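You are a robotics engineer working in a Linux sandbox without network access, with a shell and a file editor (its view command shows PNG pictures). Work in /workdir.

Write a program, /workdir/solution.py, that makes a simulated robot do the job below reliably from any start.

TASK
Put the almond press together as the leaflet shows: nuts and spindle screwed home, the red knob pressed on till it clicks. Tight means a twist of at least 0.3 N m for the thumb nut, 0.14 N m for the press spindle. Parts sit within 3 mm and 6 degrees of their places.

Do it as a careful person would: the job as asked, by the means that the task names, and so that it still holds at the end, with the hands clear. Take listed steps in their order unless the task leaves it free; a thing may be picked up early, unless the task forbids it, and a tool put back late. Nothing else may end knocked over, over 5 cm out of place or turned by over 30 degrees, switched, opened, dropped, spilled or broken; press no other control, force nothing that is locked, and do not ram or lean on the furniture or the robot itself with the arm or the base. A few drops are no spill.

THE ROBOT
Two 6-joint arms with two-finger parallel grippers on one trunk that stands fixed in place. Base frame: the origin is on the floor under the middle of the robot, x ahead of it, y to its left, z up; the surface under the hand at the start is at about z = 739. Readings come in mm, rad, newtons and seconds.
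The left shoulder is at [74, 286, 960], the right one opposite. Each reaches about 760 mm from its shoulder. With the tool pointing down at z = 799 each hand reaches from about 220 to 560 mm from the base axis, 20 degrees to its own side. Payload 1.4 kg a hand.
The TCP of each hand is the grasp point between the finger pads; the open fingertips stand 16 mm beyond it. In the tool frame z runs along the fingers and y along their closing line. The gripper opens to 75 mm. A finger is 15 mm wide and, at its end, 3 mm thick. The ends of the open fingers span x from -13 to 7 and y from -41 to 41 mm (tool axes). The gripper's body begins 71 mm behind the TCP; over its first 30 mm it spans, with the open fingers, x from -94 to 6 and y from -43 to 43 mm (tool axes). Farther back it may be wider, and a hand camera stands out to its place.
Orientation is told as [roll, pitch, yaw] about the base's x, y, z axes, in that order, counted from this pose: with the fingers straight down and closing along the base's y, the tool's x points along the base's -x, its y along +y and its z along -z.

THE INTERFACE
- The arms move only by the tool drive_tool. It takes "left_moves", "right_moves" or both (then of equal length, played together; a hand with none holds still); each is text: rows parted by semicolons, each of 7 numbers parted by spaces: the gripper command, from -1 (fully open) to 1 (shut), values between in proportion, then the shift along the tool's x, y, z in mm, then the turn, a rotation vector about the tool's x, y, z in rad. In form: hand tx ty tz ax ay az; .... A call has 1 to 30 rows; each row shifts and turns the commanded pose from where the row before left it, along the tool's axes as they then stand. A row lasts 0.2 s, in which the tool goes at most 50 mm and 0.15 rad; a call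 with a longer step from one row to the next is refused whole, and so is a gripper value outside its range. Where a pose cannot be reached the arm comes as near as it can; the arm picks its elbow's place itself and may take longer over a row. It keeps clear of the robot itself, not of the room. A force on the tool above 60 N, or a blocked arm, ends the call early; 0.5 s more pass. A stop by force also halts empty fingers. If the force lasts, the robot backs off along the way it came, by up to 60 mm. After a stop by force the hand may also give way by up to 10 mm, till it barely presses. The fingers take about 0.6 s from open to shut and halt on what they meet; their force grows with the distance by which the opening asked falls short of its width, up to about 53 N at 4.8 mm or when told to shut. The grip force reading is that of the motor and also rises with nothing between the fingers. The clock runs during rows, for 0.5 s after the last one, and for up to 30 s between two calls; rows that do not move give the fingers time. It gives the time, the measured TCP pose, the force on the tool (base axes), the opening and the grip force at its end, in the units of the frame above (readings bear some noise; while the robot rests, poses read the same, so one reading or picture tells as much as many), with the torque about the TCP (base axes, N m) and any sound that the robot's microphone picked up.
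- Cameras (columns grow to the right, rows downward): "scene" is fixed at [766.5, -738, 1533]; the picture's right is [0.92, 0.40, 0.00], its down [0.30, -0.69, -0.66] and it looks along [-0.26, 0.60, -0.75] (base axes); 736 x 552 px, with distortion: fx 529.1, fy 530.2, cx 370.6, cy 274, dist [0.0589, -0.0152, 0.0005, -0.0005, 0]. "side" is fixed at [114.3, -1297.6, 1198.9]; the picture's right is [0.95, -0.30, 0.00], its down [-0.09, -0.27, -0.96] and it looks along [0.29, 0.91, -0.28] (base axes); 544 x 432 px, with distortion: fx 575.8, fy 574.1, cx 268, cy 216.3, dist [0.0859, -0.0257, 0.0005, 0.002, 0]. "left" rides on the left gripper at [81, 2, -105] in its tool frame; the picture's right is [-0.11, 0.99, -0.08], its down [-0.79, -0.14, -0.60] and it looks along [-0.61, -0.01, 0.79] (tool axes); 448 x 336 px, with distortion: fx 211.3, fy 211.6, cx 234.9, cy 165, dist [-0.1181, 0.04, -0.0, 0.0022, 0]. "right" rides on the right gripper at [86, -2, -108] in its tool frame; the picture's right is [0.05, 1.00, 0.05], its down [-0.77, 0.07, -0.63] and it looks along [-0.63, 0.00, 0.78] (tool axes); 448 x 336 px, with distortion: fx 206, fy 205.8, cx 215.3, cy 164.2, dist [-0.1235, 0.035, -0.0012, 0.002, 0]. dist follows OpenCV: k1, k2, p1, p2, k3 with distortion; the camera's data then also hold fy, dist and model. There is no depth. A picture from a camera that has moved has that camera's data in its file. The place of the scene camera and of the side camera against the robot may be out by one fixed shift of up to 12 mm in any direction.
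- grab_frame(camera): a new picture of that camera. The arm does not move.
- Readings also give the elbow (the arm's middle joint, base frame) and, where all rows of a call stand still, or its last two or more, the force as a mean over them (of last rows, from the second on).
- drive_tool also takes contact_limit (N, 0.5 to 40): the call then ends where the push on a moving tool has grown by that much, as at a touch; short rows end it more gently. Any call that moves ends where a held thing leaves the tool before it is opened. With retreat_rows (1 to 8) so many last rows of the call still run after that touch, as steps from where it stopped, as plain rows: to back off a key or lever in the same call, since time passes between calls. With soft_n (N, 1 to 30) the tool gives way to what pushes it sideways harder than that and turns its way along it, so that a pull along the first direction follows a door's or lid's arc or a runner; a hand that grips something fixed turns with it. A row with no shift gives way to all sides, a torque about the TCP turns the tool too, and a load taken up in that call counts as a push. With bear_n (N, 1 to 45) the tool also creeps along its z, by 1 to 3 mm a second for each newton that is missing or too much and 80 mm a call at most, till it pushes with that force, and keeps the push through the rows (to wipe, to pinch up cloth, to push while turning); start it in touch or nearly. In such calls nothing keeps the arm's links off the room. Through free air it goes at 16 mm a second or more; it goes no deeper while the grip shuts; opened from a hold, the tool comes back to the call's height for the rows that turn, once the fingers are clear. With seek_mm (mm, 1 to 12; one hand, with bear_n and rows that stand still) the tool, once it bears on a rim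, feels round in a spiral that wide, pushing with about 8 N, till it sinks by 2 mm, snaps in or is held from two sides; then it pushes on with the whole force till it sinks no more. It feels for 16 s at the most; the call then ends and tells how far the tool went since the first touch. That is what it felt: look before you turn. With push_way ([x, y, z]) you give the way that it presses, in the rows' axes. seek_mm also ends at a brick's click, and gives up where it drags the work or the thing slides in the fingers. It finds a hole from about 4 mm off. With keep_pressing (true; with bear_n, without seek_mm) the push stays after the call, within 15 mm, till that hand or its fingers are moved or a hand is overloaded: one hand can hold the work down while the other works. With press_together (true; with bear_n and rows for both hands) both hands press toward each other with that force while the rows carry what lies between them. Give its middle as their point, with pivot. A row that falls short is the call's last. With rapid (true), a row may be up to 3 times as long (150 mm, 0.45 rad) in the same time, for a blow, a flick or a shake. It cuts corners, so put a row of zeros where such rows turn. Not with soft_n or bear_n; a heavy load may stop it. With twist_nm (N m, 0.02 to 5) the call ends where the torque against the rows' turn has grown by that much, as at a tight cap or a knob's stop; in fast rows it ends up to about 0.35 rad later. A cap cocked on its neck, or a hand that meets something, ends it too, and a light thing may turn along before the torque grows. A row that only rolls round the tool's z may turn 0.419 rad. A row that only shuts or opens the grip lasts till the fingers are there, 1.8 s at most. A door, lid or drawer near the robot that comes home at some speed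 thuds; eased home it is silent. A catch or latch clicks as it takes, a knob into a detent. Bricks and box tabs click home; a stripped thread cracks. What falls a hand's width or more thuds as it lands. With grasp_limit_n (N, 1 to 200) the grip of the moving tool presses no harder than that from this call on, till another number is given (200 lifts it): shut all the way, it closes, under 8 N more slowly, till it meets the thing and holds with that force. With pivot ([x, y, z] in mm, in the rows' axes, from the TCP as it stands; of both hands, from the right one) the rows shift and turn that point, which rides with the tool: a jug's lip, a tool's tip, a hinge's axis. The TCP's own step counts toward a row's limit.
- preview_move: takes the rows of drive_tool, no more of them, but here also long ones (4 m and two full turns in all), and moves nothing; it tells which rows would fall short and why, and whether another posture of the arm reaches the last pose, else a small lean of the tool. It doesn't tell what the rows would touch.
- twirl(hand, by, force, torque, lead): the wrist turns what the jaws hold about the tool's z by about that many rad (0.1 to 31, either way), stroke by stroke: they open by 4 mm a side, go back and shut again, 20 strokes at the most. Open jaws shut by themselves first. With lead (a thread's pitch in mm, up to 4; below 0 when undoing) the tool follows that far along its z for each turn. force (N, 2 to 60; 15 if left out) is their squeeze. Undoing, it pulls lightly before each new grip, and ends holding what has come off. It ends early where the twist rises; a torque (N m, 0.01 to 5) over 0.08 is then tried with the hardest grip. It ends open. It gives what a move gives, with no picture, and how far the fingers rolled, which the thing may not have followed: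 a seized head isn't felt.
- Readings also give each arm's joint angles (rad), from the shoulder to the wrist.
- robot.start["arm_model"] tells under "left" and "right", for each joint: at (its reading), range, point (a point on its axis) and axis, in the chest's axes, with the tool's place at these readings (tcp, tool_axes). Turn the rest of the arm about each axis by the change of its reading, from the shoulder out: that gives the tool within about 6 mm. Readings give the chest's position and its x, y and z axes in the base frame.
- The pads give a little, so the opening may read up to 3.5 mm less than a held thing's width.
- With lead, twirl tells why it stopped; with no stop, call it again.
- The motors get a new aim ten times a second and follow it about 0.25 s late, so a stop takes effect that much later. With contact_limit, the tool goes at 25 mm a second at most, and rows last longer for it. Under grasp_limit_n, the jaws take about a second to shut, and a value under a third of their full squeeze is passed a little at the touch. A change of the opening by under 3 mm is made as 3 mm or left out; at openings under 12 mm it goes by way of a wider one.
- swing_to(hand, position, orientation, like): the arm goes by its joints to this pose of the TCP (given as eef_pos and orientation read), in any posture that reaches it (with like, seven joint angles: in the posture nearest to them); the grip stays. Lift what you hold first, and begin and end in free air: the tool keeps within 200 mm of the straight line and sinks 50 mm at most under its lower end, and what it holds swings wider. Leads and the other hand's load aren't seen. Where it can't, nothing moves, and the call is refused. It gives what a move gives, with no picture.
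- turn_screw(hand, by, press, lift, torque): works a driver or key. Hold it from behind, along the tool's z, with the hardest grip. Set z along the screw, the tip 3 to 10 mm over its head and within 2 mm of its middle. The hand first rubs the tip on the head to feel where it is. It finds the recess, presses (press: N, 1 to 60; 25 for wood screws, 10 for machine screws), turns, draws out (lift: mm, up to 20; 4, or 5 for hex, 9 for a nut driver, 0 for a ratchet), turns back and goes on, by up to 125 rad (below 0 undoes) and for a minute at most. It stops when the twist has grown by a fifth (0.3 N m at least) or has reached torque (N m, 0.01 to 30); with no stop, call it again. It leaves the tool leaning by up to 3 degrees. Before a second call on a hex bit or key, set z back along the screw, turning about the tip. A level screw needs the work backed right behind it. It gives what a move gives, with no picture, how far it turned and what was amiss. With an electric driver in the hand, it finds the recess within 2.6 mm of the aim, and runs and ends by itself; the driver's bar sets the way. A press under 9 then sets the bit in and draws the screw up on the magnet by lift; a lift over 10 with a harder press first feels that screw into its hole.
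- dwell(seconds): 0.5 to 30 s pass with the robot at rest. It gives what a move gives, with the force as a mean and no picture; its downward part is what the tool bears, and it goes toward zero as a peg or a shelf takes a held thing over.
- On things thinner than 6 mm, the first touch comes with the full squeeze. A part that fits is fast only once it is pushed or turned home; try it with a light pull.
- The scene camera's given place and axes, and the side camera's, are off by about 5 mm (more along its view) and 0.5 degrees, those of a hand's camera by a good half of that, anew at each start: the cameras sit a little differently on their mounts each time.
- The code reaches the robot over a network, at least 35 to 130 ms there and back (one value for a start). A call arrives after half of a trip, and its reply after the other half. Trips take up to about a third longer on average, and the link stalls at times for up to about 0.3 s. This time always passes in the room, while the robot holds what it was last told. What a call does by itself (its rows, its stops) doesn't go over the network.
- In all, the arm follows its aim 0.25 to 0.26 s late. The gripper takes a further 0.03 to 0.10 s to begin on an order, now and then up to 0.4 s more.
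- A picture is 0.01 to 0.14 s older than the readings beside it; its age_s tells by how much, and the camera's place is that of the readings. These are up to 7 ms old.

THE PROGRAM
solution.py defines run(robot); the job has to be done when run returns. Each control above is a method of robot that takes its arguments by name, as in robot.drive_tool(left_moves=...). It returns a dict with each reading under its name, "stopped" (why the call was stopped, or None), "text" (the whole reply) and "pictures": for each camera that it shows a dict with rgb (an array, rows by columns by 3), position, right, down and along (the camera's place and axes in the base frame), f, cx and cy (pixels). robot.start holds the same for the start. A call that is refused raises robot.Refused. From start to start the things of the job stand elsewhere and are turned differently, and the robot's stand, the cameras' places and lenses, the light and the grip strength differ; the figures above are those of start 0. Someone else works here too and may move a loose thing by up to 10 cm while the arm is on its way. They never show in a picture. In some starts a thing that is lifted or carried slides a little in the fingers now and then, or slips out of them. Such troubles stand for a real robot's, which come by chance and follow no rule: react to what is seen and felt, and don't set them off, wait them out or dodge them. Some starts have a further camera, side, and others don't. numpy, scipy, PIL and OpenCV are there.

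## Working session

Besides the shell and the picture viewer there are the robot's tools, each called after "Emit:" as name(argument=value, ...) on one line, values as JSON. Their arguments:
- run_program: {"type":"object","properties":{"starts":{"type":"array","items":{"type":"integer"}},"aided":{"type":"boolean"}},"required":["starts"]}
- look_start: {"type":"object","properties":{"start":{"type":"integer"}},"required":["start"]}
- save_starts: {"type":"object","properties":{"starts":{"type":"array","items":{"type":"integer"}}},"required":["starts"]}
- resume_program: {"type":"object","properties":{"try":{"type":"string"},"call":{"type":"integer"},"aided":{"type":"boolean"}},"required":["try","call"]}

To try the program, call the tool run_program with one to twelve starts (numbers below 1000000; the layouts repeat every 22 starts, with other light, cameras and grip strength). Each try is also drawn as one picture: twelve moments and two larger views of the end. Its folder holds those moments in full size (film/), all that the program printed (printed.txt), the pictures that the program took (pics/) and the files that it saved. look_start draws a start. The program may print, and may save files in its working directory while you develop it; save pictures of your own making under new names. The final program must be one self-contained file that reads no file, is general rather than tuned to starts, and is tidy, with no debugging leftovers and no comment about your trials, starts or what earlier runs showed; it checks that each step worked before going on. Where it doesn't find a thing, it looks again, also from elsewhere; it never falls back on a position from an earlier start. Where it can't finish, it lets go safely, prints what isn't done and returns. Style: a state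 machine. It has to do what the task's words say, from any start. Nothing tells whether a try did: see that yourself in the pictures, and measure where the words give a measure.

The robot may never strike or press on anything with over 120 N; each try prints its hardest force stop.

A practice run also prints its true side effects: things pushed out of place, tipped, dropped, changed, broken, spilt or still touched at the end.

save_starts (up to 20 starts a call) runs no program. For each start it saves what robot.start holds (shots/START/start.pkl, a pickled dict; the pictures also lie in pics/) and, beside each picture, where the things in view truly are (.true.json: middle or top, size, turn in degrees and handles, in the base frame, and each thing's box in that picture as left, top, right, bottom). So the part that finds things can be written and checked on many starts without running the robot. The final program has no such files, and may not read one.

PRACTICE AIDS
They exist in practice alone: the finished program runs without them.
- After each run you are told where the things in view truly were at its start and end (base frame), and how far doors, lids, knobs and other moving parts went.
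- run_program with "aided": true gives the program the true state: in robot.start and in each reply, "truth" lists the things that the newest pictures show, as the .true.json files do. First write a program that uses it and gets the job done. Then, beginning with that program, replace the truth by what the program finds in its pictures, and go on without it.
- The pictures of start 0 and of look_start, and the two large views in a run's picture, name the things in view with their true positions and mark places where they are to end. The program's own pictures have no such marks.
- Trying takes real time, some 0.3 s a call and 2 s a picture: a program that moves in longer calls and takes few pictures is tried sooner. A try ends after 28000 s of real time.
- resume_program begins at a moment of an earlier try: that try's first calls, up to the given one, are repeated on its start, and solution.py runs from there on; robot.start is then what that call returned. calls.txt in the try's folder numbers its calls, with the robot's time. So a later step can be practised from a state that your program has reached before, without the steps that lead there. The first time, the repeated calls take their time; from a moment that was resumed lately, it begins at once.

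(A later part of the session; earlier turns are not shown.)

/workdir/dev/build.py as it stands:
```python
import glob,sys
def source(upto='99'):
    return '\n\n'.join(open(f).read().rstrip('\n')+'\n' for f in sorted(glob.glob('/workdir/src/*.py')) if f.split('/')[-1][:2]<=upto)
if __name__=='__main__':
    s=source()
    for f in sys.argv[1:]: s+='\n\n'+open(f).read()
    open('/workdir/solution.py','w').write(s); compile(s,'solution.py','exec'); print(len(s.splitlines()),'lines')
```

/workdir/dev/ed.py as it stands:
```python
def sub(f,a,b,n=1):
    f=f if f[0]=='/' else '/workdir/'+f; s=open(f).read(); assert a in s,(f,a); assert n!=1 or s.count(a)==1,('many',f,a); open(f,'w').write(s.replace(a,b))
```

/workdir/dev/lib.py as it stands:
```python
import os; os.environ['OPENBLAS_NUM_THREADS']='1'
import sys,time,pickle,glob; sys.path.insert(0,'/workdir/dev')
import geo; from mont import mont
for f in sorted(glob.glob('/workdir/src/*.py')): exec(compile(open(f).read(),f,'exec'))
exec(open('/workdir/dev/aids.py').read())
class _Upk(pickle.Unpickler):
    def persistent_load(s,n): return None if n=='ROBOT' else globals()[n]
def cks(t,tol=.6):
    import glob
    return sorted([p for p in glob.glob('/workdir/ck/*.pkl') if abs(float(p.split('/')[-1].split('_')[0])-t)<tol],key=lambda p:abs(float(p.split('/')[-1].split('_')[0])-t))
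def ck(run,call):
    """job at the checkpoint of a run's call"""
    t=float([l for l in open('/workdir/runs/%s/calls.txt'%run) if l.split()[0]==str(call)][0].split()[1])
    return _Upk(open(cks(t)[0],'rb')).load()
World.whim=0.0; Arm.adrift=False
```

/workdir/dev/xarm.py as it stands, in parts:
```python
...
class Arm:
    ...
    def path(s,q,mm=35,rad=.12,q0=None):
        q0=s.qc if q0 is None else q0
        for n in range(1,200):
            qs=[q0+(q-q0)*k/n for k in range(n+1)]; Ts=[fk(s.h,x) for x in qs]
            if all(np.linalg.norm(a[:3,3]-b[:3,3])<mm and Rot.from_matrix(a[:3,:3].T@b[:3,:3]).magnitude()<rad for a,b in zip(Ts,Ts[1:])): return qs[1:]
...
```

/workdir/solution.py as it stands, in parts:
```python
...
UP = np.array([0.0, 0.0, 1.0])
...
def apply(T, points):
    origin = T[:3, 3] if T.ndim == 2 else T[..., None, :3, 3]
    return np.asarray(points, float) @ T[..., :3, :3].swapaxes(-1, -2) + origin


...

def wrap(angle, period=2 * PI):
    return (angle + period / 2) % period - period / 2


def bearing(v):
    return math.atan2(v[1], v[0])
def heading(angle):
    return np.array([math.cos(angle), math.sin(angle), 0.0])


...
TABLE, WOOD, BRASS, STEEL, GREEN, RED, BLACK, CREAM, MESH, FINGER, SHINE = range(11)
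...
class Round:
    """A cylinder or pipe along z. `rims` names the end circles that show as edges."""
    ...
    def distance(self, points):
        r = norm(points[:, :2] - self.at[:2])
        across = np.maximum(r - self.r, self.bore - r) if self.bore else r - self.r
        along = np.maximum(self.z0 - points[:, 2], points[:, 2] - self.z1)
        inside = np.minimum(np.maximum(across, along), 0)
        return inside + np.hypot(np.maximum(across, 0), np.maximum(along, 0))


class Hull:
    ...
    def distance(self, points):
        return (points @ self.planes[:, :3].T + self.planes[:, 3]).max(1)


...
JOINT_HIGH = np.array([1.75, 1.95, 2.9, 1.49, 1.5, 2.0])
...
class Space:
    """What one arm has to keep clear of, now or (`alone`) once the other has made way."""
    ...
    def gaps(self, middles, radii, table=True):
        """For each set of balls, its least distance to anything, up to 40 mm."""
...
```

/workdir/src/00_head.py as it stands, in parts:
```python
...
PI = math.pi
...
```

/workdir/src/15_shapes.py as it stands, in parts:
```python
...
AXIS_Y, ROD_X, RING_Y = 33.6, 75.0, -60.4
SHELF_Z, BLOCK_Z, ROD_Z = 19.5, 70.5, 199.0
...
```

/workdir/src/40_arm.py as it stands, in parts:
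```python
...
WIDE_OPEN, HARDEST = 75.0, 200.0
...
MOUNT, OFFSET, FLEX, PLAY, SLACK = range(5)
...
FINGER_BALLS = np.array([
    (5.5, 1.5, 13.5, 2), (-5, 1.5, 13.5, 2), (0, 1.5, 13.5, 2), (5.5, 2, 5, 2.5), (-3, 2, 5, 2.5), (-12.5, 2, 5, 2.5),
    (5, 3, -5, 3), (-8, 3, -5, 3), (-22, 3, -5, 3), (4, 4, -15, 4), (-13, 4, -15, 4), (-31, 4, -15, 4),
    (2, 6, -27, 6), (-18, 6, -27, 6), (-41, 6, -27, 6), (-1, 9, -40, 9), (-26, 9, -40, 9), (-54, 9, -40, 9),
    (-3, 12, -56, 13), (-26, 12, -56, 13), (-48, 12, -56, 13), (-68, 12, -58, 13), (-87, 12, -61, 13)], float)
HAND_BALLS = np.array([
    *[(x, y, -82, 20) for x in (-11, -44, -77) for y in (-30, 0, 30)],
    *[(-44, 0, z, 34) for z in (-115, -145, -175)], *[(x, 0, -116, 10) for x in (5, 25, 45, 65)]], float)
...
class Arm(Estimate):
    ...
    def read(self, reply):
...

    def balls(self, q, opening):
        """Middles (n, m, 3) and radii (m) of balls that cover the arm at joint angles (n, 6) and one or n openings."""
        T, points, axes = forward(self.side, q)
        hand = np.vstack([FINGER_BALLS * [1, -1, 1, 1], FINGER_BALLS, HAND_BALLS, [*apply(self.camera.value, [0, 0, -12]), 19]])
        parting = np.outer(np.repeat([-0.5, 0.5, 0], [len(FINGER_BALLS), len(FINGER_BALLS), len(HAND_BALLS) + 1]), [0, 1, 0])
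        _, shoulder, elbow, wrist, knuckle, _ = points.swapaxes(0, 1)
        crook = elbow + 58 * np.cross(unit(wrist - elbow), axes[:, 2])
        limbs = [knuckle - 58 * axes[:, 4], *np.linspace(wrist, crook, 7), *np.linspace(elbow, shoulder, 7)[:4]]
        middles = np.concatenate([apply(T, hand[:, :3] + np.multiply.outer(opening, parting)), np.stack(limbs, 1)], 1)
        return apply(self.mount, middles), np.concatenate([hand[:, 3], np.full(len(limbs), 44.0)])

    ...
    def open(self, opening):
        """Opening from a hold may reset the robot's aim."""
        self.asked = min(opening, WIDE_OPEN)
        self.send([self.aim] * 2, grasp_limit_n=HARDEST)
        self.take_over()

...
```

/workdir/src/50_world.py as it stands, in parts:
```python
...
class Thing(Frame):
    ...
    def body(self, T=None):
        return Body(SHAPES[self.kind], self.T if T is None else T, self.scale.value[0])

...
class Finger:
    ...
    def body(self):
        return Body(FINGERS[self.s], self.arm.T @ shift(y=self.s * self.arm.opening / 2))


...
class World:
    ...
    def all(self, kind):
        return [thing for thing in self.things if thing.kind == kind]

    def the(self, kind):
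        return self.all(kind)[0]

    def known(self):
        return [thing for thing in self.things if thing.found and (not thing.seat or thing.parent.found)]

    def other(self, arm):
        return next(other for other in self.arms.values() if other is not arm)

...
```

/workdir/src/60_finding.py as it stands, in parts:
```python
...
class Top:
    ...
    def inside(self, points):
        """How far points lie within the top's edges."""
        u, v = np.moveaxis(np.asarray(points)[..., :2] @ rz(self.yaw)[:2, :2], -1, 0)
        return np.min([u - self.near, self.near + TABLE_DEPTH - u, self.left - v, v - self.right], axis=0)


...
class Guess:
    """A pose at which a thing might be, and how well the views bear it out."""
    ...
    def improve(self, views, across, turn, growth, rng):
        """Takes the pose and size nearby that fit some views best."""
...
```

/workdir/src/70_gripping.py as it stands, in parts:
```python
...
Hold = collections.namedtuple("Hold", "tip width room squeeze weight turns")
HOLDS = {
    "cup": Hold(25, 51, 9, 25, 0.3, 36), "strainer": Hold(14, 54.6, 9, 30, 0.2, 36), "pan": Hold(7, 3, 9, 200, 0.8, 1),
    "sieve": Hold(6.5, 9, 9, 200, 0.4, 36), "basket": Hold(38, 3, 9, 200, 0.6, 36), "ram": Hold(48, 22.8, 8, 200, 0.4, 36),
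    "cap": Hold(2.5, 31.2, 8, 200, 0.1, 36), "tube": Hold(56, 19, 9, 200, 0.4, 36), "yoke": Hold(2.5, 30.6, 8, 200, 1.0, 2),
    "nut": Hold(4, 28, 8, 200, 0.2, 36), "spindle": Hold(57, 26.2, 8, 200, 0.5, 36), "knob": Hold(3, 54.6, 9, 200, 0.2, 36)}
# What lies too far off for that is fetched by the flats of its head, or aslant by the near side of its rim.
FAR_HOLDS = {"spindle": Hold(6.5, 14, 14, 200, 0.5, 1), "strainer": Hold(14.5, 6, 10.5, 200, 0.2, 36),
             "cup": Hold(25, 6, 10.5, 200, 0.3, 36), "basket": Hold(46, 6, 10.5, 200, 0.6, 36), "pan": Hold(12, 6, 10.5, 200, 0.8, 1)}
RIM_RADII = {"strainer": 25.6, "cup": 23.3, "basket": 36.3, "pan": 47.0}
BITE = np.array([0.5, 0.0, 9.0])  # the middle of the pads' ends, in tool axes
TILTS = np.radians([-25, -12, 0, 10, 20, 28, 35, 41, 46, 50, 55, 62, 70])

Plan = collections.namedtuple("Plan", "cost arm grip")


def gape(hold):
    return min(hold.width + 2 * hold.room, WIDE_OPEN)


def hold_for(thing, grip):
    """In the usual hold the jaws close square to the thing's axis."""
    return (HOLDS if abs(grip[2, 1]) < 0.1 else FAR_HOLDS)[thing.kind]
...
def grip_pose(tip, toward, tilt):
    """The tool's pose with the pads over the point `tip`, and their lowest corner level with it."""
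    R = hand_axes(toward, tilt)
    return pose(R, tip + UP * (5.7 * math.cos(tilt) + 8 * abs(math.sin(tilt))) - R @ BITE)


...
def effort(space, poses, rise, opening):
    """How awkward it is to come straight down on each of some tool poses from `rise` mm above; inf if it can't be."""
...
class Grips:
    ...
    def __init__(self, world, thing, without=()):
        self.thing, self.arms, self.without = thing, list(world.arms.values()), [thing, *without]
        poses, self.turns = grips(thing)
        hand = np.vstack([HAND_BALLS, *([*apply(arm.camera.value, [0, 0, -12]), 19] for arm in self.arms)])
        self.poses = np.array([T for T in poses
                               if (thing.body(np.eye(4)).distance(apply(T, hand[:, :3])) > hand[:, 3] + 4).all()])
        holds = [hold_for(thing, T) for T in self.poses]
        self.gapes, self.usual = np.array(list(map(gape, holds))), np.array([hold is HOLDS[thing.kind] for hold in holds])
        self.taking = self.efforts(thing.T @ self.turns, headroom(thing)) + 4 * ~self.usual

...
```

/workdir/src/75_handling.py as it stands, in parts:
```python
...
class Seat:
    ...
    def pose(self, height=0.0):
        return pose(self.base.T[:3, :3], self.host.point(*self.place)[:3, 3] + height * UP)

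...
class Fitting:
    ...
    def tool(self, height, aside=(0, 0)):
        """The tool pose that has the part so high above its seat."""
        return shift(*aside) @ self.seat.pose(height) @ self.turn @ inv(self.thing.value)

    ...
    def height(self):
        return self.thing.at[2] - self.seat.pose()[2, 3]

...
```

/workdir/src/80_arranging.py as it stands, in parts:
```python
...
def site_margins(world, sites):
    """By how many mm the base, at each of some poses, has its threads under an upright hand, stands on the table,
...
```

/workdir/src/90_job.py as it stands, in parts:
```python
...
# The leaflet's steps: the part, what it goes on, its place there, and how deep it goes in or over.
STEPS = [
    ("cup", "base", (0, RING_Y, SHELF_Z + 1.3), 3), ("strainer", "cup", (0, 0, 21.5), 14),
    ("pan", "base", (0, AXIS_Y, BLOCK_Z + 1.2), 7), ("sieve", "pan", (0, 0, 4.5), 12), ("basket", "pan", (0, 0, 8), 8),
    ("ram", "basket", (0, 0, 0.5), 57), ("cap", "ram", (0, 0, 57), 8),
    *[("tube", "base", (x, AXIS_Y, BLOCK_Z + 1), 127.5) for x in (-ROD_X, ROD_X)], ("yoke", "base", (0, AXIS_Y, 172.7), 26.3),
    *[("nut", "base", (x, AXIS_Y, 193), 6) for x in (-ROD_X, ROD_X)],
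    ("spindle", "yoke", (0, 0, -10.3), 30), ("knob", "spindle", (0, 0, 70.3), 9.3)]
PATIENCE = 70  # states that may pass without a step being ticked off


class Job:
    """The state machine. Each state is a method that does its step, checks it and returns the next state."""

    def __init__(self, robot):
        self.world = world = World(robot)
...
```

```bash
cd /workdir && python3 - <<'E'
import sys; sys.path.insert(0,'dev')
from ed import sub
s=open('src/00_head.py').read()
if 'def wrap(' in s:
    sub('src/00_head.py','''def wrap(angle, period=2 * PI):
    return (angle + period / 2) % period - period / 2


''','')
E
grep -n "wrap(" dev/hooks.py dev/x_job.py dev/aids.py dev/t_find.py dev/t_plan.py dev/lib.py | grep -v wrapf | cut -c1-160; grep -n "def edges" -A4 src/10_solids.py; grep -n "copy\." src/*.py; awk 'length>120 {print FILENAME":"FNR": "$0}' src/*.py
```

```text
dev/t_find.py:23:    return abs(wrap(bearing(T[:3,2])-np.radians([x for x in TH if x['name']=='press spindle'][0]['yaw'])))
23:    def edges(self, eye, step):
24-        for r, z in self.rims:
25-            a = np.linspace(0, 2 * PI, max(6, int(2 * PI * r / step)), endpoint=False)
26-            c, s = np.cos(a), np.sin(a)
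27-            yield np.stack([r * c, r * s, z + 0 * a], 1) + self.at, np.stack([-s, c, 0 * a], 1)
--
69:    def edges(self, eye, step):
70-        for a, b in self.lines:
71-            yield line_samples(self.corners[a], self.corners[b], step)
72-
73-    def cast(self, eye, rays, shrink):
--
104:    def edges(self, eye, step):
105-        """Points and tangents along the edges as seen from eye, and the number of each one's curve."""
106-        curves = [c for s in self.solids for c in s.edges(self.local(eye), step)]
107-        points, tangents = (np.vstack(part) for part in zip(*curves))
108-        number = np.repeat(np.arange(len(curves)), [len(c[0]) for c in curves])
src/20_picture.py:52:        twin, tones = copy.copy(self), np.log(self.rgb) @ OPPONENT.T
src/15_shapes.py:11:              *[Round(BRASS, 3.8, BLOCK_Z, 78, at=(s * x, y)) for s in (-1, 1) for x, y in ((13.3, -18.9), (38.2, 72.2))]],
src/15_shapes.py:15:     "pan": [Round(GREEN, 48.5, 0, 22, 45.5), Round(GREEN, 46, 0, 3, rims=""), box(GREEN, (-8, 8), (-87.6, -46), (0.3, 11))],
src/20_picture.py:140:         across, along = (np.einsum("tnic,ni->tnc", slopes, way) for way in (self.normals, self.normals[:, ::-1] * [1, -1]))
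src/40_arm.py:139:         hand = np.vstack([FINGER_BALLS * [1, -1, 1, 1], FINGER_BALLS, HAND_BALLS, [*apply(self.camera.value, [0, 0, -12]), 19]])
src/40_arm.py:140:         parting = np.outer(np.repeat([-0.5, 0.5, 0], [len(FINGER_BALLS), len(FINGER_BALLS), len(HAND_BALLS) + 1]), [0, 1, 0])
src/50_world.py:93:         self.whim = 0.0  # how much chance weighs in the choice of grips, so that a failed one is not tried over and over
src/60_finding.py:174:             motions = [np.dstack([outline.motion(self.T[:3, 3]), outline.growth(self.T[:3, 3])]) @ modes for outline in outlines]
src/60_finding.py:205:         guesses.append((Guess(thing, T, views, patch).improve(chosen[cell][:2], doubt, 1.5 * turn, growth, rng), chosen[cell]))
src/65_looking.py:13:         q = np.minimum(q + stray * world.rng.uniform(-1, 1, 6) * [0.5, 0, 0, 0.5, 0, 1], JOINT_HIGH + arm.value[OFFSET] - 0.02)
src/70_gripping.py:8:     "sieve": Hold(6.5, 9, 9, 200, 0.4, 36), "basket": Hold(38, 3, 9, 200, 0.6, 36), "ram": Hold(48, 22.8, 8, 200, 0.4, 36),
src/70_gripping.py:9:     "cap": Hold(2.5, 31.2, 8, 200, 0.1, 36), "tube": Hold(56, 19, 9, 200, 0.4, 36), "yoke": Hold(2.5, 30.6, 8, 200, 1.0, 2),
src/70_gripping.py:10:     "nut": Hold(4, 28, 8, 200, 0.2, 36), "spindle": Hold(57, 26.2, 8, 200, 0.5, 36), "knob": Hold(3, 54.6, 9, 200, 0.2, 36)}
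src/70_gripping.py:13:              "cup": Hold(25, 6, 10.5, 200, 0.3, 36), "basket": Hold(46, 6, 10.5, 200, 0.6, 36), "pan": Hold(12, 6, 10.5, 200, 0.8, 1)}
src/70_gripping.py:57:         on_its_flats = [pose(level) @ grip_pose(size * FAR_HOLDS["spindle"].tip * UP - 1.5 * heading(toward), toward, tilt)
src/70_gripping.py:58:                         for toward in (-1.75, -PI / 2, -1.4, 1.4, PI / 2, 1.75) for tilt in np.radians([35, 42, 48, 52, 55])]
src/70_gripping.py:86:                   + (slant - 0.15) ** 2 + 2 / (1 + np.maximum(gaps, 0) / 2) + arm.world.whim * arm.world.rng.random(len(able)))
src/70_gripping.py:101:         self.gapes, self.usual = np.array(list(map(gape, holds))), np.array([hold is HOLDS[thing.kind] for hold in holds])
src/70_gripping.py:106:         return np.array([effort(Space(arm, but=self.without, extra=extra, alone=True), places[..., None, :, :] @ self.poses,
src/75_handling.py:205:             circle = [self.tool(max(self.height() - 8, -3), radius * heading(a)[:2]) for a in np.linspace(0, 2 * PI, 12)]
src/80_arranging.py:36:     if any(tube.seat for tube in world.all("tube")) or (world.the("cup").seat and site_margins(world, base.T).min() > -25):
src/80_arranging.py:40:     sites = np.concatenate([some[site_margins(world, some).min(0) > least] for some, least in ((base.T[None], 0), (sites, 15))])
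src/80_arranging.py:63:     """Poses on the table for a thing, within reach, with room about them and off the base's way; and their drawbacks."""
src/80_arranging.py:66:     room = np.min([lane_gaps(base, site[None], points).min((0, 1)) - 10, world.top.inside(points) + 20, points[:, 0] - 160,
src/80_arranging.py:88:     """A plan to take a thing, and a pose to set it down at from which it can go on to its seat. None if there is none."""
src/80_arranging.py:103:     """Grips on the base's pins and rods: the tool's pose in its frame, the width held, and how readily it tips and veers."""
src/80_arranging.py:118:     """The arm, the grip, its width, the room above it and the pose that the base gets to: its site or one on the way."""
src/80_arranging.py:137:     """Slides the gripped base along. Lest it tip, the pull is aimed at its foot, and the steps are short while it lags."""
src/80_arranging.py:153:         pull, length = min(pull + 0.3 * max(lag + 3, 0), 14.5), np.clip(length * (2 if lag < 2 else 1 if lag < 5 else 0.5), 5, 45)
src/82_raking.py:5: BACKS = {"yoke": ([(-85, 0, 0), (85, 0, 0)], 12.5, [-0.004, 0.004]), "spindle": ([(0, 0, 14), (0, 0, 40)], 4, [0.01, 0.007]),
src/82_raking.py:48:     clear = np.minimum(space.gaps(middles, radii, table=False), (middles[..., 2] - radii)[:, radii > 9].min(1) - space.level)
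src/90_job.py:8:     *[("tube", "base", (x, AXIS_Y, BLOCK_Z + 1), 127.5) for x in (-ROD_X, ROD_X)], ("yoke", "base", (0, AXIS_Y, 172.7), 26.3),
```

```bash
cd /workdir && cp -r src cache/src_037 && python3 - <<'E'
import sys; sys.path.insert(0,'dev')
from ed import sub
sub('dev/t_find.py',"abs(wrap(bearing","abs((lambda a:(a+PI)%(2*PI)-PI)(bearing")
S='src/'
sub(S+'15_shapes.py','''at=(s * x, y)) for s in (-1, 1) for x, y in''','''at=(s * x, y))
               for s in (-1, 1) for x, y in''')
sub(S+'15_shapes.py','''Round(GREEN, 46, 0, 3, rims=""), box''','''Round(GREEN, 46, 0, 3, rims=""),
            box''')
sub(S+'20_picture.py','''slopes, way) for way in (self.normals,''','''slopes, way)
                         for way in (self.normals,''')
sub(S+'40_arm.py','''        hand = np.vstack([FINGER_BALLS * [1, -1, 1, 1], FINGER_BALLS, HAND_BALLS, [*apply(self.camera.value, [0, 0, -12]), 19]])
        parting = np.outer(np.repeat([-0.5, 0.5, 0], [len(FINGER_BALLS), len(FINGER_BALLS), len(HAND_BALLS) + 1]), [0, 1, 0])
''','''        hand = np.vstack([FINGER_BALLS * [1, -1, 1, 1], FINGER_BALLS, HAND_BALLS, self.camera_ball()])
        parting = np.outer(np.repeat([-0.5, 0.5, 0], [len(FINGER_BALLS)] * 2 + [len(HAND_BALLS) + 1]), [0, 1, 0])
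''')
sub(S+'40_arm.py','''    def balls(self, q, opening):''','''    def camera_ball(self):
        return [*apply(self.camera.value, [0, 0, -12]), 19]

    def balls(self, q, opening):''')
sub(S+'70_gripping.py','''*([*apply(arm.camera.value, [0, 0, -12]), 19] for arm in self.arms)''','''*(arm.camera_ball() for arm in self.arms)''')
sub(S+'50_world.py','''  # how much chance weighs in the choice of grips, so that a failed one is not tried over and over''','''  # how much chance weighs in the choice of grips, lest a failed one be tried over and over''')
sub(S+'60_finding.py''',''' @ modes for outline in outlines]''',''' @ modes
                       for outline in outlines]''')
sub(S+'60_finding.py','''        guesses.append((Guess(thing, T, views, patch).improve(chosen[cell][:2], doubt, 1.5 * turn, growth, rng), chosen[cell]))
''','''        guess = Guess(thing, T, views, patch).improve(chosen[cell][:2], doubt, 1.5 * turn, growth, rng)
        guesses.append((guess, chosen[cell]))
''')
sub(S+'65_looking.py','''        q = np.minimum(q + stray * world.rng.uniform(-1, 1, 6) * [0.5, 0, 0, 0.5, 0, 1], JOINT_HIGH + arm.value[OFFSET] - 0.02)
''','''        q = q + stray * world.rng.uniform(-1, 1, 6) * [0.5, 0, 0, 0.5, 0, 1]
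        q = np.minimum(q, JOINT_HIGH + arm.value[OFFSET] - 0.02)
''')
s=open(S+'70_gripping.py').read()
a=s.index('HOLDS = {\n'); b=s.index('RIM_RADII =')
s=s[:a]+'''HOLDS = {
    "cup": Hold(25, 51, 9, 25, 0.3, 36),
    "strainer": Hold(14, 54.6, 9, 30, 0.2, 36),
    "pan": Hold(7, 3, 9, HARDEST, 0.8, 1),
    "sieve": Hold(6.5, 9, 9, HARDEST, 0.4, 36),
    "basket": Hold(38, 3, 9, HARDEST, 0.6, 36),
    "ram": Hold(48, 22.8, 8, HARDEST, 0.4, 36),
    "cap": Hold(2.5, 31.2, 8, HARDEST, 0.1, 36),
    "tube": Hold(56, 19, 9, HARDEST, 0.4, 36),
    "yoke": Hold(2.5, 30.6, 8, HARDEST, 1.0, 2),
    "nut": Hold(4, 28, 8, HARDEST, 0.2, 36),
    "spindle": Hold(57, 26.2, 8, HARDEST, 0.5, 36),
    "knob": Hold(3, 54.6, 9, HARDEST, 0.2, 36)}
# What lies too far off for that is fetched by the flats of its head, or aslant by the near side of its rim.
FAR_HOLDS = {
    "spindle": Hold(6.5, 14, 14, HARDEST, 0.5, 1),
    "strainer": Hold(14.5, 6, 10.5, HARDEST, 0.2, 36),
    "cup": Hold(25, 6, 10.5, HARDEST, 0.3, 36),
    "basket": Hold(46, 6, 10.5, HARDEST, 0.6, 36),
    "pan": Hold(12, 6, 10.5, HARDEST, 0.8, 1)}
'''+s[b:]
open(S+'70_gripping.py','w').write(s)
sub(S+'70_gripping.py','''        on_its_flats = [pose(level) @ grip_pose(size * FAR_HOLDS["spindle"].tip * UP - 1.5 * heading(toward), toward, tilt)
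                        for toward in (-1.75, -PI / 2, -1.4, 1.4, PI / 2, 1.75) for tilt in np.radians([35, 42, 48, 52, 55])]
''','''        tip, across = size * FAR_HOLDS["spindle"].tip * UP, (-1.75, -PI / 2, -1.4, 1.4, PI / 2, 1.75)
        on_its_flats = [pose(level) @ grip_pose(tip - 1.5 * heading(toward), toward, tilt)
                        for toward in across for tilt in np.radians([35, 42, 48, 52, 55])]
''')
sub(S+'70_gripping.py''','''2 / (1 + np.maximum(gaps, 0) / 2) + arm.world.whim''','''2 / (1 + np.maximum(gaps, 0) / 2)
                  + arm.world.whim''')
sub(S+'70_gripping.py','''        self.gapes, self.usual = np.array(list(map(gape, holds))), np.array([hold is HOLDS[thing.kind] for hold in holds])
''','''        self.gapes = np.array([gape(hold) for hold in holds])
        self.usual = np.array([hold is HOLDS[thing.kind] for hold in holds])
''')
sub(S+'70_gripping.py','''        return np.array([effort(Space(arm, but=self.without, extra=extra, alone=True), places[..., None, :, :] @ self.poses,
                                rise, self.gapes - narrower) for arm in self.arms])
''','''        spaces = [Space(arm, but=self.without, extra=extra, alone=True) for arm in self.arms]
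        tools = places[..., None, :, :] @ self.poses
        return np.array([effort(space, tools, rise, self.gapes - narrower) for space in spaces])
''')
sub(S+'75_handling.py','''            circle = [self.tool(max(self.height() - 8, -3), radius * heading(a)[:2]) for a in np.linspace(0, 2 * PI, 12)]
''','''            circle = [self.tool(max(self.height() - 8, -3), radius * heading(angle)[:2])
                      for angle in np.linspace(0, 2 * PI, 12)]
''')
sub(S+'80_arranging.py','''    if any(tube.seat for tube in world.all("tube")) or (world.the("cup").seat and site_margins(world, base.T).min() > -25):
''','''    begun, built_up = world.the("cup").seat, any(tube.seat for tube in world.all("tube"))
    if built_up or (begun and site_margins(world, base.T).min() > -25):
''')
sub(S+'80_arranging.py','''.min(0) > least] for some, least in''','''.min(0) > least]
                            for some, least in''')
sub(S+'80_arranging.py','"""Poses on the table for a thing, within reach, with room about them and off the base\'s way; and their drawbacks."""','"""Poses on the table for a thing, in reach, with room about them and off the base\'s way; and their drawbacks."""')
sub(S+'80_arranging.py','''world.top.inside(points) + 20, points[:, 0] - 160,
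                   *(other.body().distance(points) for other in world.known() if other is not thing)], axis=0)''','''world.top.inside(points) + 20,
                   points[:, 0] - 160, *(other.distance(points) for other in others)], axis=0)''')
sub(S+'80_arranging.py','''    room = np.min([lane_gaps''','''    others = [other.body() for other in world.known() if other is not thing]
    room = np.min([lane_gaps''')
sub(S+'80_arranging.py','from which it can go on to its seat. None if there is none."""','from which it can go on to its seat; or None."""')
sub(S+'80_arranging.py','"""Grips on the base\'s pins and rods: the tool\'s pose in its frame, the width held, and how readily it tips and veers."""','"""Grips on the base\'s pins and rods: the tool\'s pose in its frame, the width held, and how readily it tips."""')
sub(S+'80_arranging.py','the room above it and the pose that the base gets to: its site or one on the way."""','the room above it and where the base gets to: its site or part of the way."""')
sub(S+'80_arranging.py','"""Slides the gripped base along. Lest it tip, the pull is aimed at its foot, and the steps are short while it lags."""','"""Slides the gripped base along. Lest it tip, the pull is aimed at its foot, and steps are short while it lags."""')
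sub(S+'80_arranging.py','''        pull, length = min(pull + 0.3 * max(lag + 3, 0), 14.5), np.clip(length * (2 if lag < 2 else 1 if lag < 5 else 0.5), 5, 45)
''','''        pull = min(pull + 0.3 * max(lag + 3, 0), 14.5)
        length = np.clip(length * (2 if lag < 2 else 1 if lag < 5 else 0.5), 5, 45)
''')
sub(S+'82_raking.py','''[-0.004, 0.004]), "spindle"''','''[-0.004, 0.004]),
         "spindle"''')
sub(S+'82_raking.py','''    clear = np.minimum(space.gaps(middles, radii, table=False), (middles[..., 2] - radii)[:, radii > 9].min(1) - space.level)
    clear = clear.reshape(4, -1).min(0)
''','''    floor = (middles[..., 2] - radii)[:, radii > 9].min(1) - space.level
    clear = np.minimum(space.gaps(middles, radii, table=False), floor).reshape(4, -1).min(0)
''')
s=open(S+'90_job.py').read()
a=s.index('STEPS = [\n'); b=s.index('PATIENCE =')
s=s[:a]+'''STEPS = [
    ("cup", "base", (0, RING_Y, SHELF_Z + 1.3), 3),
    ("strainer", "cup", (0, 0, 21.5), 14),
    ("pan", "base", (0, AXIS_Y, BLOCK_Z + 1.2), 7),
    ("sieve", "pan", (0, 0, 4.5), 12),
    ("basket", "pan", (0, 0, 8), 8),
    ("ram", "basket", (0, 0, 0.5), 57),
    ("cap", "ram", (0, 0, 57), 8),
    *[("tube", "base", (x, AXIS_Y, BLOCK_Z + 1), 127.5) for x in (-ROD_X, ROD_X)],
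    ("yoke", "base", (0, AXIS_Y, 172.7), 26.3),
    *[("nut", "base", (x, AXIS_Y, 193), 6) for x in (-ROD_X, ROD_X)],
    ("spindle", "yoke", (0, 0, -10.3), 30),
    ("knob", "spindle", (0, 0, 70.3), 9.3)]
'''+s[b:]
open(S+'90_job.py','w').write(s)
E
python3 dev/lint.py; awk 'length>120 {print FILENAME":"FNR": "$0}' src/*.py; python3 dev/t_plan.py 124 125 126 && python3 dev/t_find.py 3 | cut -c1-300; python3 dev/build.py && grep -n "open(\|workdir\|truth" solution.py
```

```text
unused local edges eye
2679 lines; over 120: 0 over 125: 0 over 130: 0 max 120
124 0 26s [380. 385.] ~cup ~str ~pan ~kno Dl34 pan> nut> spi>
125 0 20s [365. 205.] ~cup ~pan ~nut ~nut Dr34 pan> yokRR
126 0 25s [ 365. -170.] ~cup ~ram ~yok Dr34 str> pan> spi>
3 19s ds 0.003 z -0.9 err [-7.  1.] [0.4 1.1] leaf [nan nan] 0.98 0.62 missing [] wrong [] top -1 235 620
2679 lines
913:    def open(self, opening):
1915:    arm.open(arm.opening + 2 * HOLDS[kind].room - 2)
1926:        arm.open(arm.opening + 16)
2273:        arm.open(width + 18)
2428:        self.arm.open(self.gape)
```

```bash
cd /workdir && cp solution.py cache/solution_038.py
```

```text
(no output)
```

Emit:
run_program(starts=[20,21,155,157])

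```text
start 20: the program ran to its end; ended at 1775 s after 895 calls; force stops 0; side effects: none; picture: runs/038_start20/film.png
truly, at the start (base frame, mm): press base middle [391.0, -140.0, 829.0], turned 2.0 degrees; catch cup middle [378.0, 227.0, 751.0], turned 126.0 degrees; cup strainer middle [517.0, -554.0, 745.0], turned 97.0 degrees; drip pan middle [438.0, 92.0, 744.0], turned -63.0 degrees; sieve plate middle [419.0, -420.0, 743.0], turned -142.0 degrees; pulp basket middle [526.0, 237.0, 761.0], turned 18.0 degrees; press ram middle [658.0, -56.0, 764.0], turned 45.0 degrees; thrust cap middle [648.0, -134.0, 739.0], turned -72.0 degrees; press yoke middle [506.0, -395.0, 743.0], turned -71.0 degrees; spacer tube middle [577.0, -356.0, 786.0], turned -81.0 degrees; spacer tube middle [615.0, -402.0, 786.0], turned -26.0 degrees; press spindle middle [420.0, -316.0, 743.0], turned -113.0 degrees; press knob middle [280.0, 342.0, 740.0], turned 125.0 degrees; thumb nut middle [568.0, -262.0, 741.0], turned 50.0 degrees; thumb nut middle [265.0, 203.0, 741.0], turned 84.0 degrees
truly, at the end (base frame, mm): press base middle [339.0, -84.0, 829.0], turned -25.0 degrees; catch cup middle [314.0, -138.0, 771.0], turned 31.0 degrees; cup strainer middle [314.0, -137.0, 786.0], turned -178.0 degrees; drip pan middle [343.0, -73.0, 813.0], turned -24.0 degrees; sieve plate middle [351.0, -55.0, 816.0], turned -84.0 degrees; pulp basket middle [351.0, -55.0, 838.0], turned -35.0 degrees; press ram middle [352.0, -55.0, 842.0], turned 60.0 degrees; thrust cap middle [352.0, -54.0, 872.0], turned -97.0 degrees; press yoke middle [352.0, -55.0, 909.0], turned -25.0 degrees; spacer tube middle [287.0, -24.0, 851.0], turned -85.0 degrees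; spacer tube middle [418.0, -85.0, 851.0], turned -11.0 degrees; press spindle middle [420.0, -316.0, 744.0], turned -112.0 degrees; press knob middle [280.0, 342.0, 740.0], turned 125.0 degrees; thumb nut middle [287.0, -24.0, 920.0], turned 127.0 degrees; thumb nut middle [418.0, -85.0, 920.0], turned 80.0 degrees
Not fitted: spindle, knob. Last trouble: the base is not to be seen.

start 21: the program ran to its end; ended at 1913 s after 980 calls; force stops 0; side effects: none; picture: runs/038_start21/film.png
truly, at the start (base frame, mm): press base middle [425.0, -205.0, 836.0], turned 88.0 degrees; catch cup middle [276.0, -222.0, 752.0], turned -51.0 degrees; cup strainer middle [305.0, -622.0, 746.0], turned 78.0 degrees; drip pan middle [592.0, 107.0, 745.0], turned 17.0 degrees; sieve plate middle [372.0, -513.0, 743.0], turned -85.0 degrees; pulp basket middle [518.0, -16.0, 763.0], turned 7.0 degrees; press ram middle [325.0, 219.0, 767.0], turned 167.0 degrees; thrust cap middle [438.0, -378.0, 740.0], turned -116.0 degrees; press yoke middle [478.0, -555.0, 743.0], turned 76.0 degrees; spacer tube middle [583.0, -439.0, 790.0], turned 29.0 degrees; spacer tube middle [563.0, -500.0, 790.0], turned -146.0 degrees; press spindle middle [618.0, -219.0, 744.0], turned 155.0 degrees; press knob middle [449.0, 199.0, 741.0], turned -135.0 degrees; thumb nut middle [297.0, 31.0, 741.0], turned 97.0 degrees; thumb nut middle [489.0, -759.0, 741.0], turned -34.0 degrees; spindle holder middle [563.0, -500.0, 748.0], turned -108.0 degrees
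truly, at the end (base frame, mm): press base middle [424.0, -206.0, 836.0], turned 88.0 degrees; catch cup middle [486.0, -208.0, 774.0], turned -113.0 degrees; cup strainer middle [485.0, -209.0, 790.0], turned 136.0 degrees; drip pan middle [409.0, -206.0, 819.0], turned 88.0 degrees; sieve plate middle [388.0, -204.0, 821.0], turned -37.0 degrees; pulp basket middle [387.0, -205.0, 846.0], turned 60.0 degrees; press ram middle [386.0, -204.0, 850.0], turned 85.0 degrees; thrust cap middle [386.0, -204.0, 881.0], turned -78.0 degrees; press yoke middle [390.0, -204.0, 921.0], turned -93.0 degrees; spacer tube middle [387.0, -281.0, 859.0], turned 46.0 degrees; spacer tube middle [393.0, -127.0, 859.0], turned -99.0 degrees; press spindle middle [390.0, -204.0, 932.0], turned -20.0 degrees; press knob middle [390.0, -204.0, 970.0], turned -167.0 degrees; thumb nut middle [393.0, -127.0, 933.0], turned -142.0 degrees; thumb nut middle [387.0, -281.0, 933.0], turned 166.0 degrees

start 155: the program ran to its end; ended at 1853 s after 925 calls; force stops 0; side effects: none; picture: runs/038_start155/film.png
truly, at the start (base frame, mm): press base middle [517.0, -262.0, 846.0], turned 79.0 degrees; catch cup middle [276.0, -217.0, 764.0], turned -13.0 degrees; cup strainer middle [500.0, 150.0, 758.0], turned -10.0 degrees; drip pan middle [450.0, -29.0, 757.0], turned -118.0 degrees; sieve plate middle [582.0, 246.0, 755.0], turned 28.0 degrees; pulp basket middle [659.0, -68.0, 774.0], turned 49.0 degrees; press ram middle [572.0, 74.0, 778.0], turned -34.0 degrees; thrust cap middle [382.0, -457.0, 752.0], turned 163.0 degrees; press yoke middle [225.0, -721.0, 755.0], turned -170.0 degrees; spacer tube middle [577.0, -457.0, 801.0], turned 170.0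 degrees; spacer tube middle [571.0, -520.0, 801.0], turned -178.0 degrees; press spindle middle [362.0, -619.0, 756.0], turned 0.0 degrees; press knob middle [314.0, -98.0, 753.0], turned -28.0 degrees; thumb nut middle [248.0, -322.0, 753.0], turned -81.0 degrees; thumb nut middle [413.0, -633.0, 753.0], turned 179.0 degrees; spindle holder middle [571.0, -520.0, 760.0], turned -96.0 degrees
truly, at the end (base frame, mm): press base middle [449.0, -217.0, 846.0], turned 81.0 degrees; catch cup middle [511.0, -226.0, 785.0], turned -101.0 degrees; cup strainer middle [512.0, -226.0, 800.0], turned -59.0 degrees; drip pan middle [436.0, -214.0, 829.0], turned 80.0 degrees; sieve plate middle [415.0, -210.0, 832.0], turned -1.0 degrees; pulp basket middle [415.0, -211.0, 855.0], turned 32.0 degrees; press ram middle [414.0, -211.0, 859.0], turned -62.0 degrees; thrust cap middle [415.0, -211.0, 890.0], turned -157.0 degrees; press yoke middle [416.0, -211.0, 929.0], turned -99.0 degrees; spacer tube middle [429.0, -137.0, 868.0], turned -154.0 degrees; spacer tube middle [403.0, -286.0, 868.0], turned -174.0 degrees; press spindle middle [416.0, -211.0, 940.0], turned -6.0 degrees; press knob middle [416.0, -211.0, 978.0], turned -18.0 degrees; thumb nut middle [428.0, -137.0, 941.0], turned 120.0 degrees; thumb nut middle [404.0, -286.0, 941.0], turned -80.0 degrees; spindle holder middle [571.0, -520.0, 760.0], turned -96.0 degrees

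start 157: the program ran to its end; ended at 1949 s after 1010 calls; force stops 0; side effects: none; picture: runs/038_start157/film.png
truly, at the start (base frame, mm): press base middle [553.0, -74.0, 845.0], turned -110.0 degrees; catch cup middle [381.0, -170.0, 766.0], turned -98.0 degrees; cup strainer middle [326.0, -82.0, 760.0], turned -78.0 degrees; drip pan middle [467.0, 135.0, 759.0], turned 99.0 degrees; sieve plate middle [411.0, -385.0, 758.0], turned 162.0 degrees; pulp basket middle [618.0, 157.0, 776.0], turned 115.0 degrees; press ram middle [502.0, 266.0, 780.0], turned -46.0 degrees; thrust cap middle [308.0, -347.0, 755.0], turned -19.0 degrees; press yoke middle [676.0, -282.0, 758.0], turned -97.0 degrees; spacer tube middle [530.0, -224.0, 802.0], turned -154.0 degrees; spacer tube middle [516.0, -283.0, 802.0], turned 45.0 degrees; press spindle middle [293.0, -298.0, 759.0], turned 129.0 degrees; press knob middle [443.0, 442.0, 756.0], turned 80.0 degrees; thumb nut middle [383.0, -9.0, 756.0], turned 142.0 degrees; thumb nut middle [289.0, -199.0, 756.0], turned -12.0 degrees; spindle holder middle [516.0, -283.0, 762.0], turned -103.0 degrees
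truly, at the end (base frame, mm): press base middle [373.0, 132.0, 845.0], turned -120.0 degrees; catch cup middle [322.0, 162.0, 786.0], turned 43.0 degrees; cup strainer middle [323.0, 162.0, 801.0], turned -47.0 degrees; drip pan middle [385.0, 124.0, 829.0], turned -119.0 degrees; sieve plate middle [401.0, 114.0, 831.0], turned 172.0 degrees; pulp basket middle [401.0, 114.0, 854.0], turned 142.0 degrees; press ram middle [400.0, 114.0, 858.0], turned -87.0 degrees; thrust cap middle [400.0, 114.0, 888.0], turned 91.0 degrees; press yoke middle [401.0, 116.0, 926.0], turned -120.0 degrees; spacer tube middle [438.0, 179.0, 867.0], turned -113.0 degrees; spacer tube middle [366.0, 53.0, 867.0], turned 87.0 degrees; press spindle middle [401.0, 116.0, 936.0], turned 172.0 degrees; press knob middle [401.0, 116.0, 972.0], turned 31.0 degrees; thumb nut middle [365.0, 52.0, 937.0], turned -50.0 degrees; thumb nut middle [438.0, 178.0, 937.0], turned -170.0 degrees; spindle holder middle [516.0, -283.0, 762.0], turned -103.0 degrees
```

```bash
cd /workdir; cat runs/038_start20/printed.txt; tail -150 runs/038_start20/calls.txt | cut -c1-70 | awk '{print $1,$2,$3,$4,$5,$6}' | tr '\n' ';' | cut -c1-6000; ls runs/038_start20/pics | tail -5
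```

```text
Not fitted: spindle, knob. Last trouble: the base is not to be seen.
746 1464.1 s drive_tool  ;747 1465.3 s drive_tool  ;748 1466.5 s drive_tool  ;749 1467.7 s drive_tool  ;750 1468.9 s drive_tool  ;751 1470.1 s drive_tool  ;752 1471.3 s drive_tool  ;753 1472.5 s drive_tool  ;754 1473.7 s drive_tool  ;755 1475.1 s drive_tool  ;756 1476.3 s drive_tool  ;757 1477.1 s swing_to  ;758 1479.3 s drive_tool  ;759 1479.4 s grab_frame  ;760 1482.0 s drive_tool  ;761 1482.0 s grab_frame  ;762 1488.8 s drive_tool  ;763 1491.2 s drive_tool  ;764 1491.3 s grab_frame  ;765 1496.6 s drive_tool  ;766 1496.7 s grab_frame  ;767 1501.3 s drive_tool  ;768 1501.4 s grab_frame  ;769 1503.9 s swing_to  ;770 1506.1 s drive_tool  ;771 1506.9 s swing_to  ;772 1511.7 s drive_tool  ;773 1511.8 s grab_frame  ;774 1511.9 s grab_frame  ;775 1512.8 s swing_to  ;776 1515.4 s drive_tool  ;777 1515.5 s grab_frame  ;778 1520.7 s drive_tool  ;779 1520.8 s grab_frame  ;780 1524.6 s drive_tool  ;781 1524.7 s grab_frame  ;782 1529.4 s drive_tool  ;783 1529.5 s grab_frame  ;784 1532.7 s drive_tool  ;785 1532.8 s grab_frame  ;786 1537.0 s drive_tool  ;787 1537.8 s swing_to  ;788 1540.5 s drive_tool  ;789 1540.5 s grab_frame  ;790 1545.8 s drive_tool  ;791 1545.9 s grab_frame  ;792 1549.7 s drive_tool  ;793 1549.8 s grab_frame  ;794 1554.6 s drive_tool  ;795 1554.7 s grab_frame  ;796 1557.8 s drive_tool  ;797 1557.8 s grab_frame  ;798 1560.9 s drive_tool  ;799 1561.0 s grab_frame  ;800 1565.4 s drive_tool  ;801 1576.3 s swing_to  ;802 1577.2 s swing_to  ;803 1577.2 s grab_frame  ;804 1577.4 s grab_frame  ;805 1578.2 s swing_to  ;806 1580.8 s drive_tool  ;807 1580.9 s grab_frame  ;808 1585.5 s drive_tool  ;809 1585.6 s grab_frame  ;810 1589.3 s drive_tool  ;811 1589.3 s grab_frame  ;812 1593.0 s drive_tool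  ;813 1593.0 s grab_frame  ;814 1596.9 s drive_tool  ;815 1597.0 s grab_frame  ;816 1601.4 s drive_tool  ;817 1602.2 s swing_to  ;818 1604.8 s drive_tool  ;819 1604.9 s grab_frame  ;820 1609.5 s drive_tool  ;821 1609.6 s grab_frame  ;822 1613.3 s drive_tool  ;823 1613.4 s grab_frame  ;824 1617.0 s drive_tool  ;825 1617.1 s grab_frame  ;826 1620.9 s drive_tool  ;827 1621.0 s grab_frame  ;828 1624.3 s drive_tool  ;829 1624.3 s grab_frame  ;830 1628.8 s drive_tool  ;831 1639.6 s grab_frame  ;832 1639.7 s grab_frame  ;833 1640.6 s swing_to  ;834 1643.2 s drive_tool  ;835 1643.3 s grab_frame  ;836 1647.5 s drive_tool  ;837 1647.6 s grab_frame  ;838 1650.8 s drive_tool  ;839 1650.9 s grab_frame  ;840 1655.0 s drive_tool  ;841 1655.0 s grab_frame  ;842 1658.7 s drive_tool  ;843 1658.8 s grab_frame  ;844 1663.8 s drive_tool  ;845 1664.6 s swing_to  ;846 1667.2 s drive_tool  ;847 1667.3 s grab_frame  ;848 1672.3 s drive_tool  ;849 1672.4 s grab_frame  ;850 1677.3 s drive_tool  ;851 1677.4 s grab_frame  ;852 1680.6 s drive_tool  ;853 1680.7 s grab_frame  ;854 1683.7 s drive_tool  ;855 1683.8 s grab_frame  ;856 1687.2 s drive_tool  ;857 1687.3 s grab_frame  ;858 1691.8 s drive_tool  ;859 1701.7 s grab_frame  ;860 1701.8 s grab_frame  ;861 1702.6 s swing_to  ;862 1705.2 s drive_tool  ;863 1705.3 s grab_frame  ;864 1710.2 s drive_tool  ;865 1710.2 s grab_frame  ;866 1713.7 s drive_tool  ;867 1713.8 s grab_frame  ;868 1717.8 s drive_tool  ;869 1717.9 s grab_frame  ;870 1721.7 s drive_tool  ;871 1721.8 s grab_frame  ;872 1726.5 s drive_tool  ;873 1727.3 s swing_to  ;874 1729.9 s drive_tool  ;875 1730.0 s grab_frame  ;876 1734.6 s drive_tool  ;877 1734.7 s grab_frame  ;878 1738.5 s drive_tool  ;879 1738.6 s grab_frame  ;880 1742.5 s drive_tool  ;881 1742.5 s grab_frame  ;882 1745.8 s drive_tool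  ;883 1745.9 s grab_frame  ;884 1748.9 s drive_tool  ;885 1749.0 s grab_frame  ;886 1753.4 s drive_tool  ;887 1764.4 s swing_to  ;888 1765.2 s swing_to  ;889 1766.0 s swing_to  ;890 1766.8 s swing_to  ;891 1767.7 s swing_to  ;892 1768.5 s swing_to  ;893 1771.7 s drive_tool  ;894 1772.5 s swing_to  ;895 1774.7 s drive_tool  ;
915_right.png
917_right.json
917_right.png
919_scene.json
919_scene.png
```

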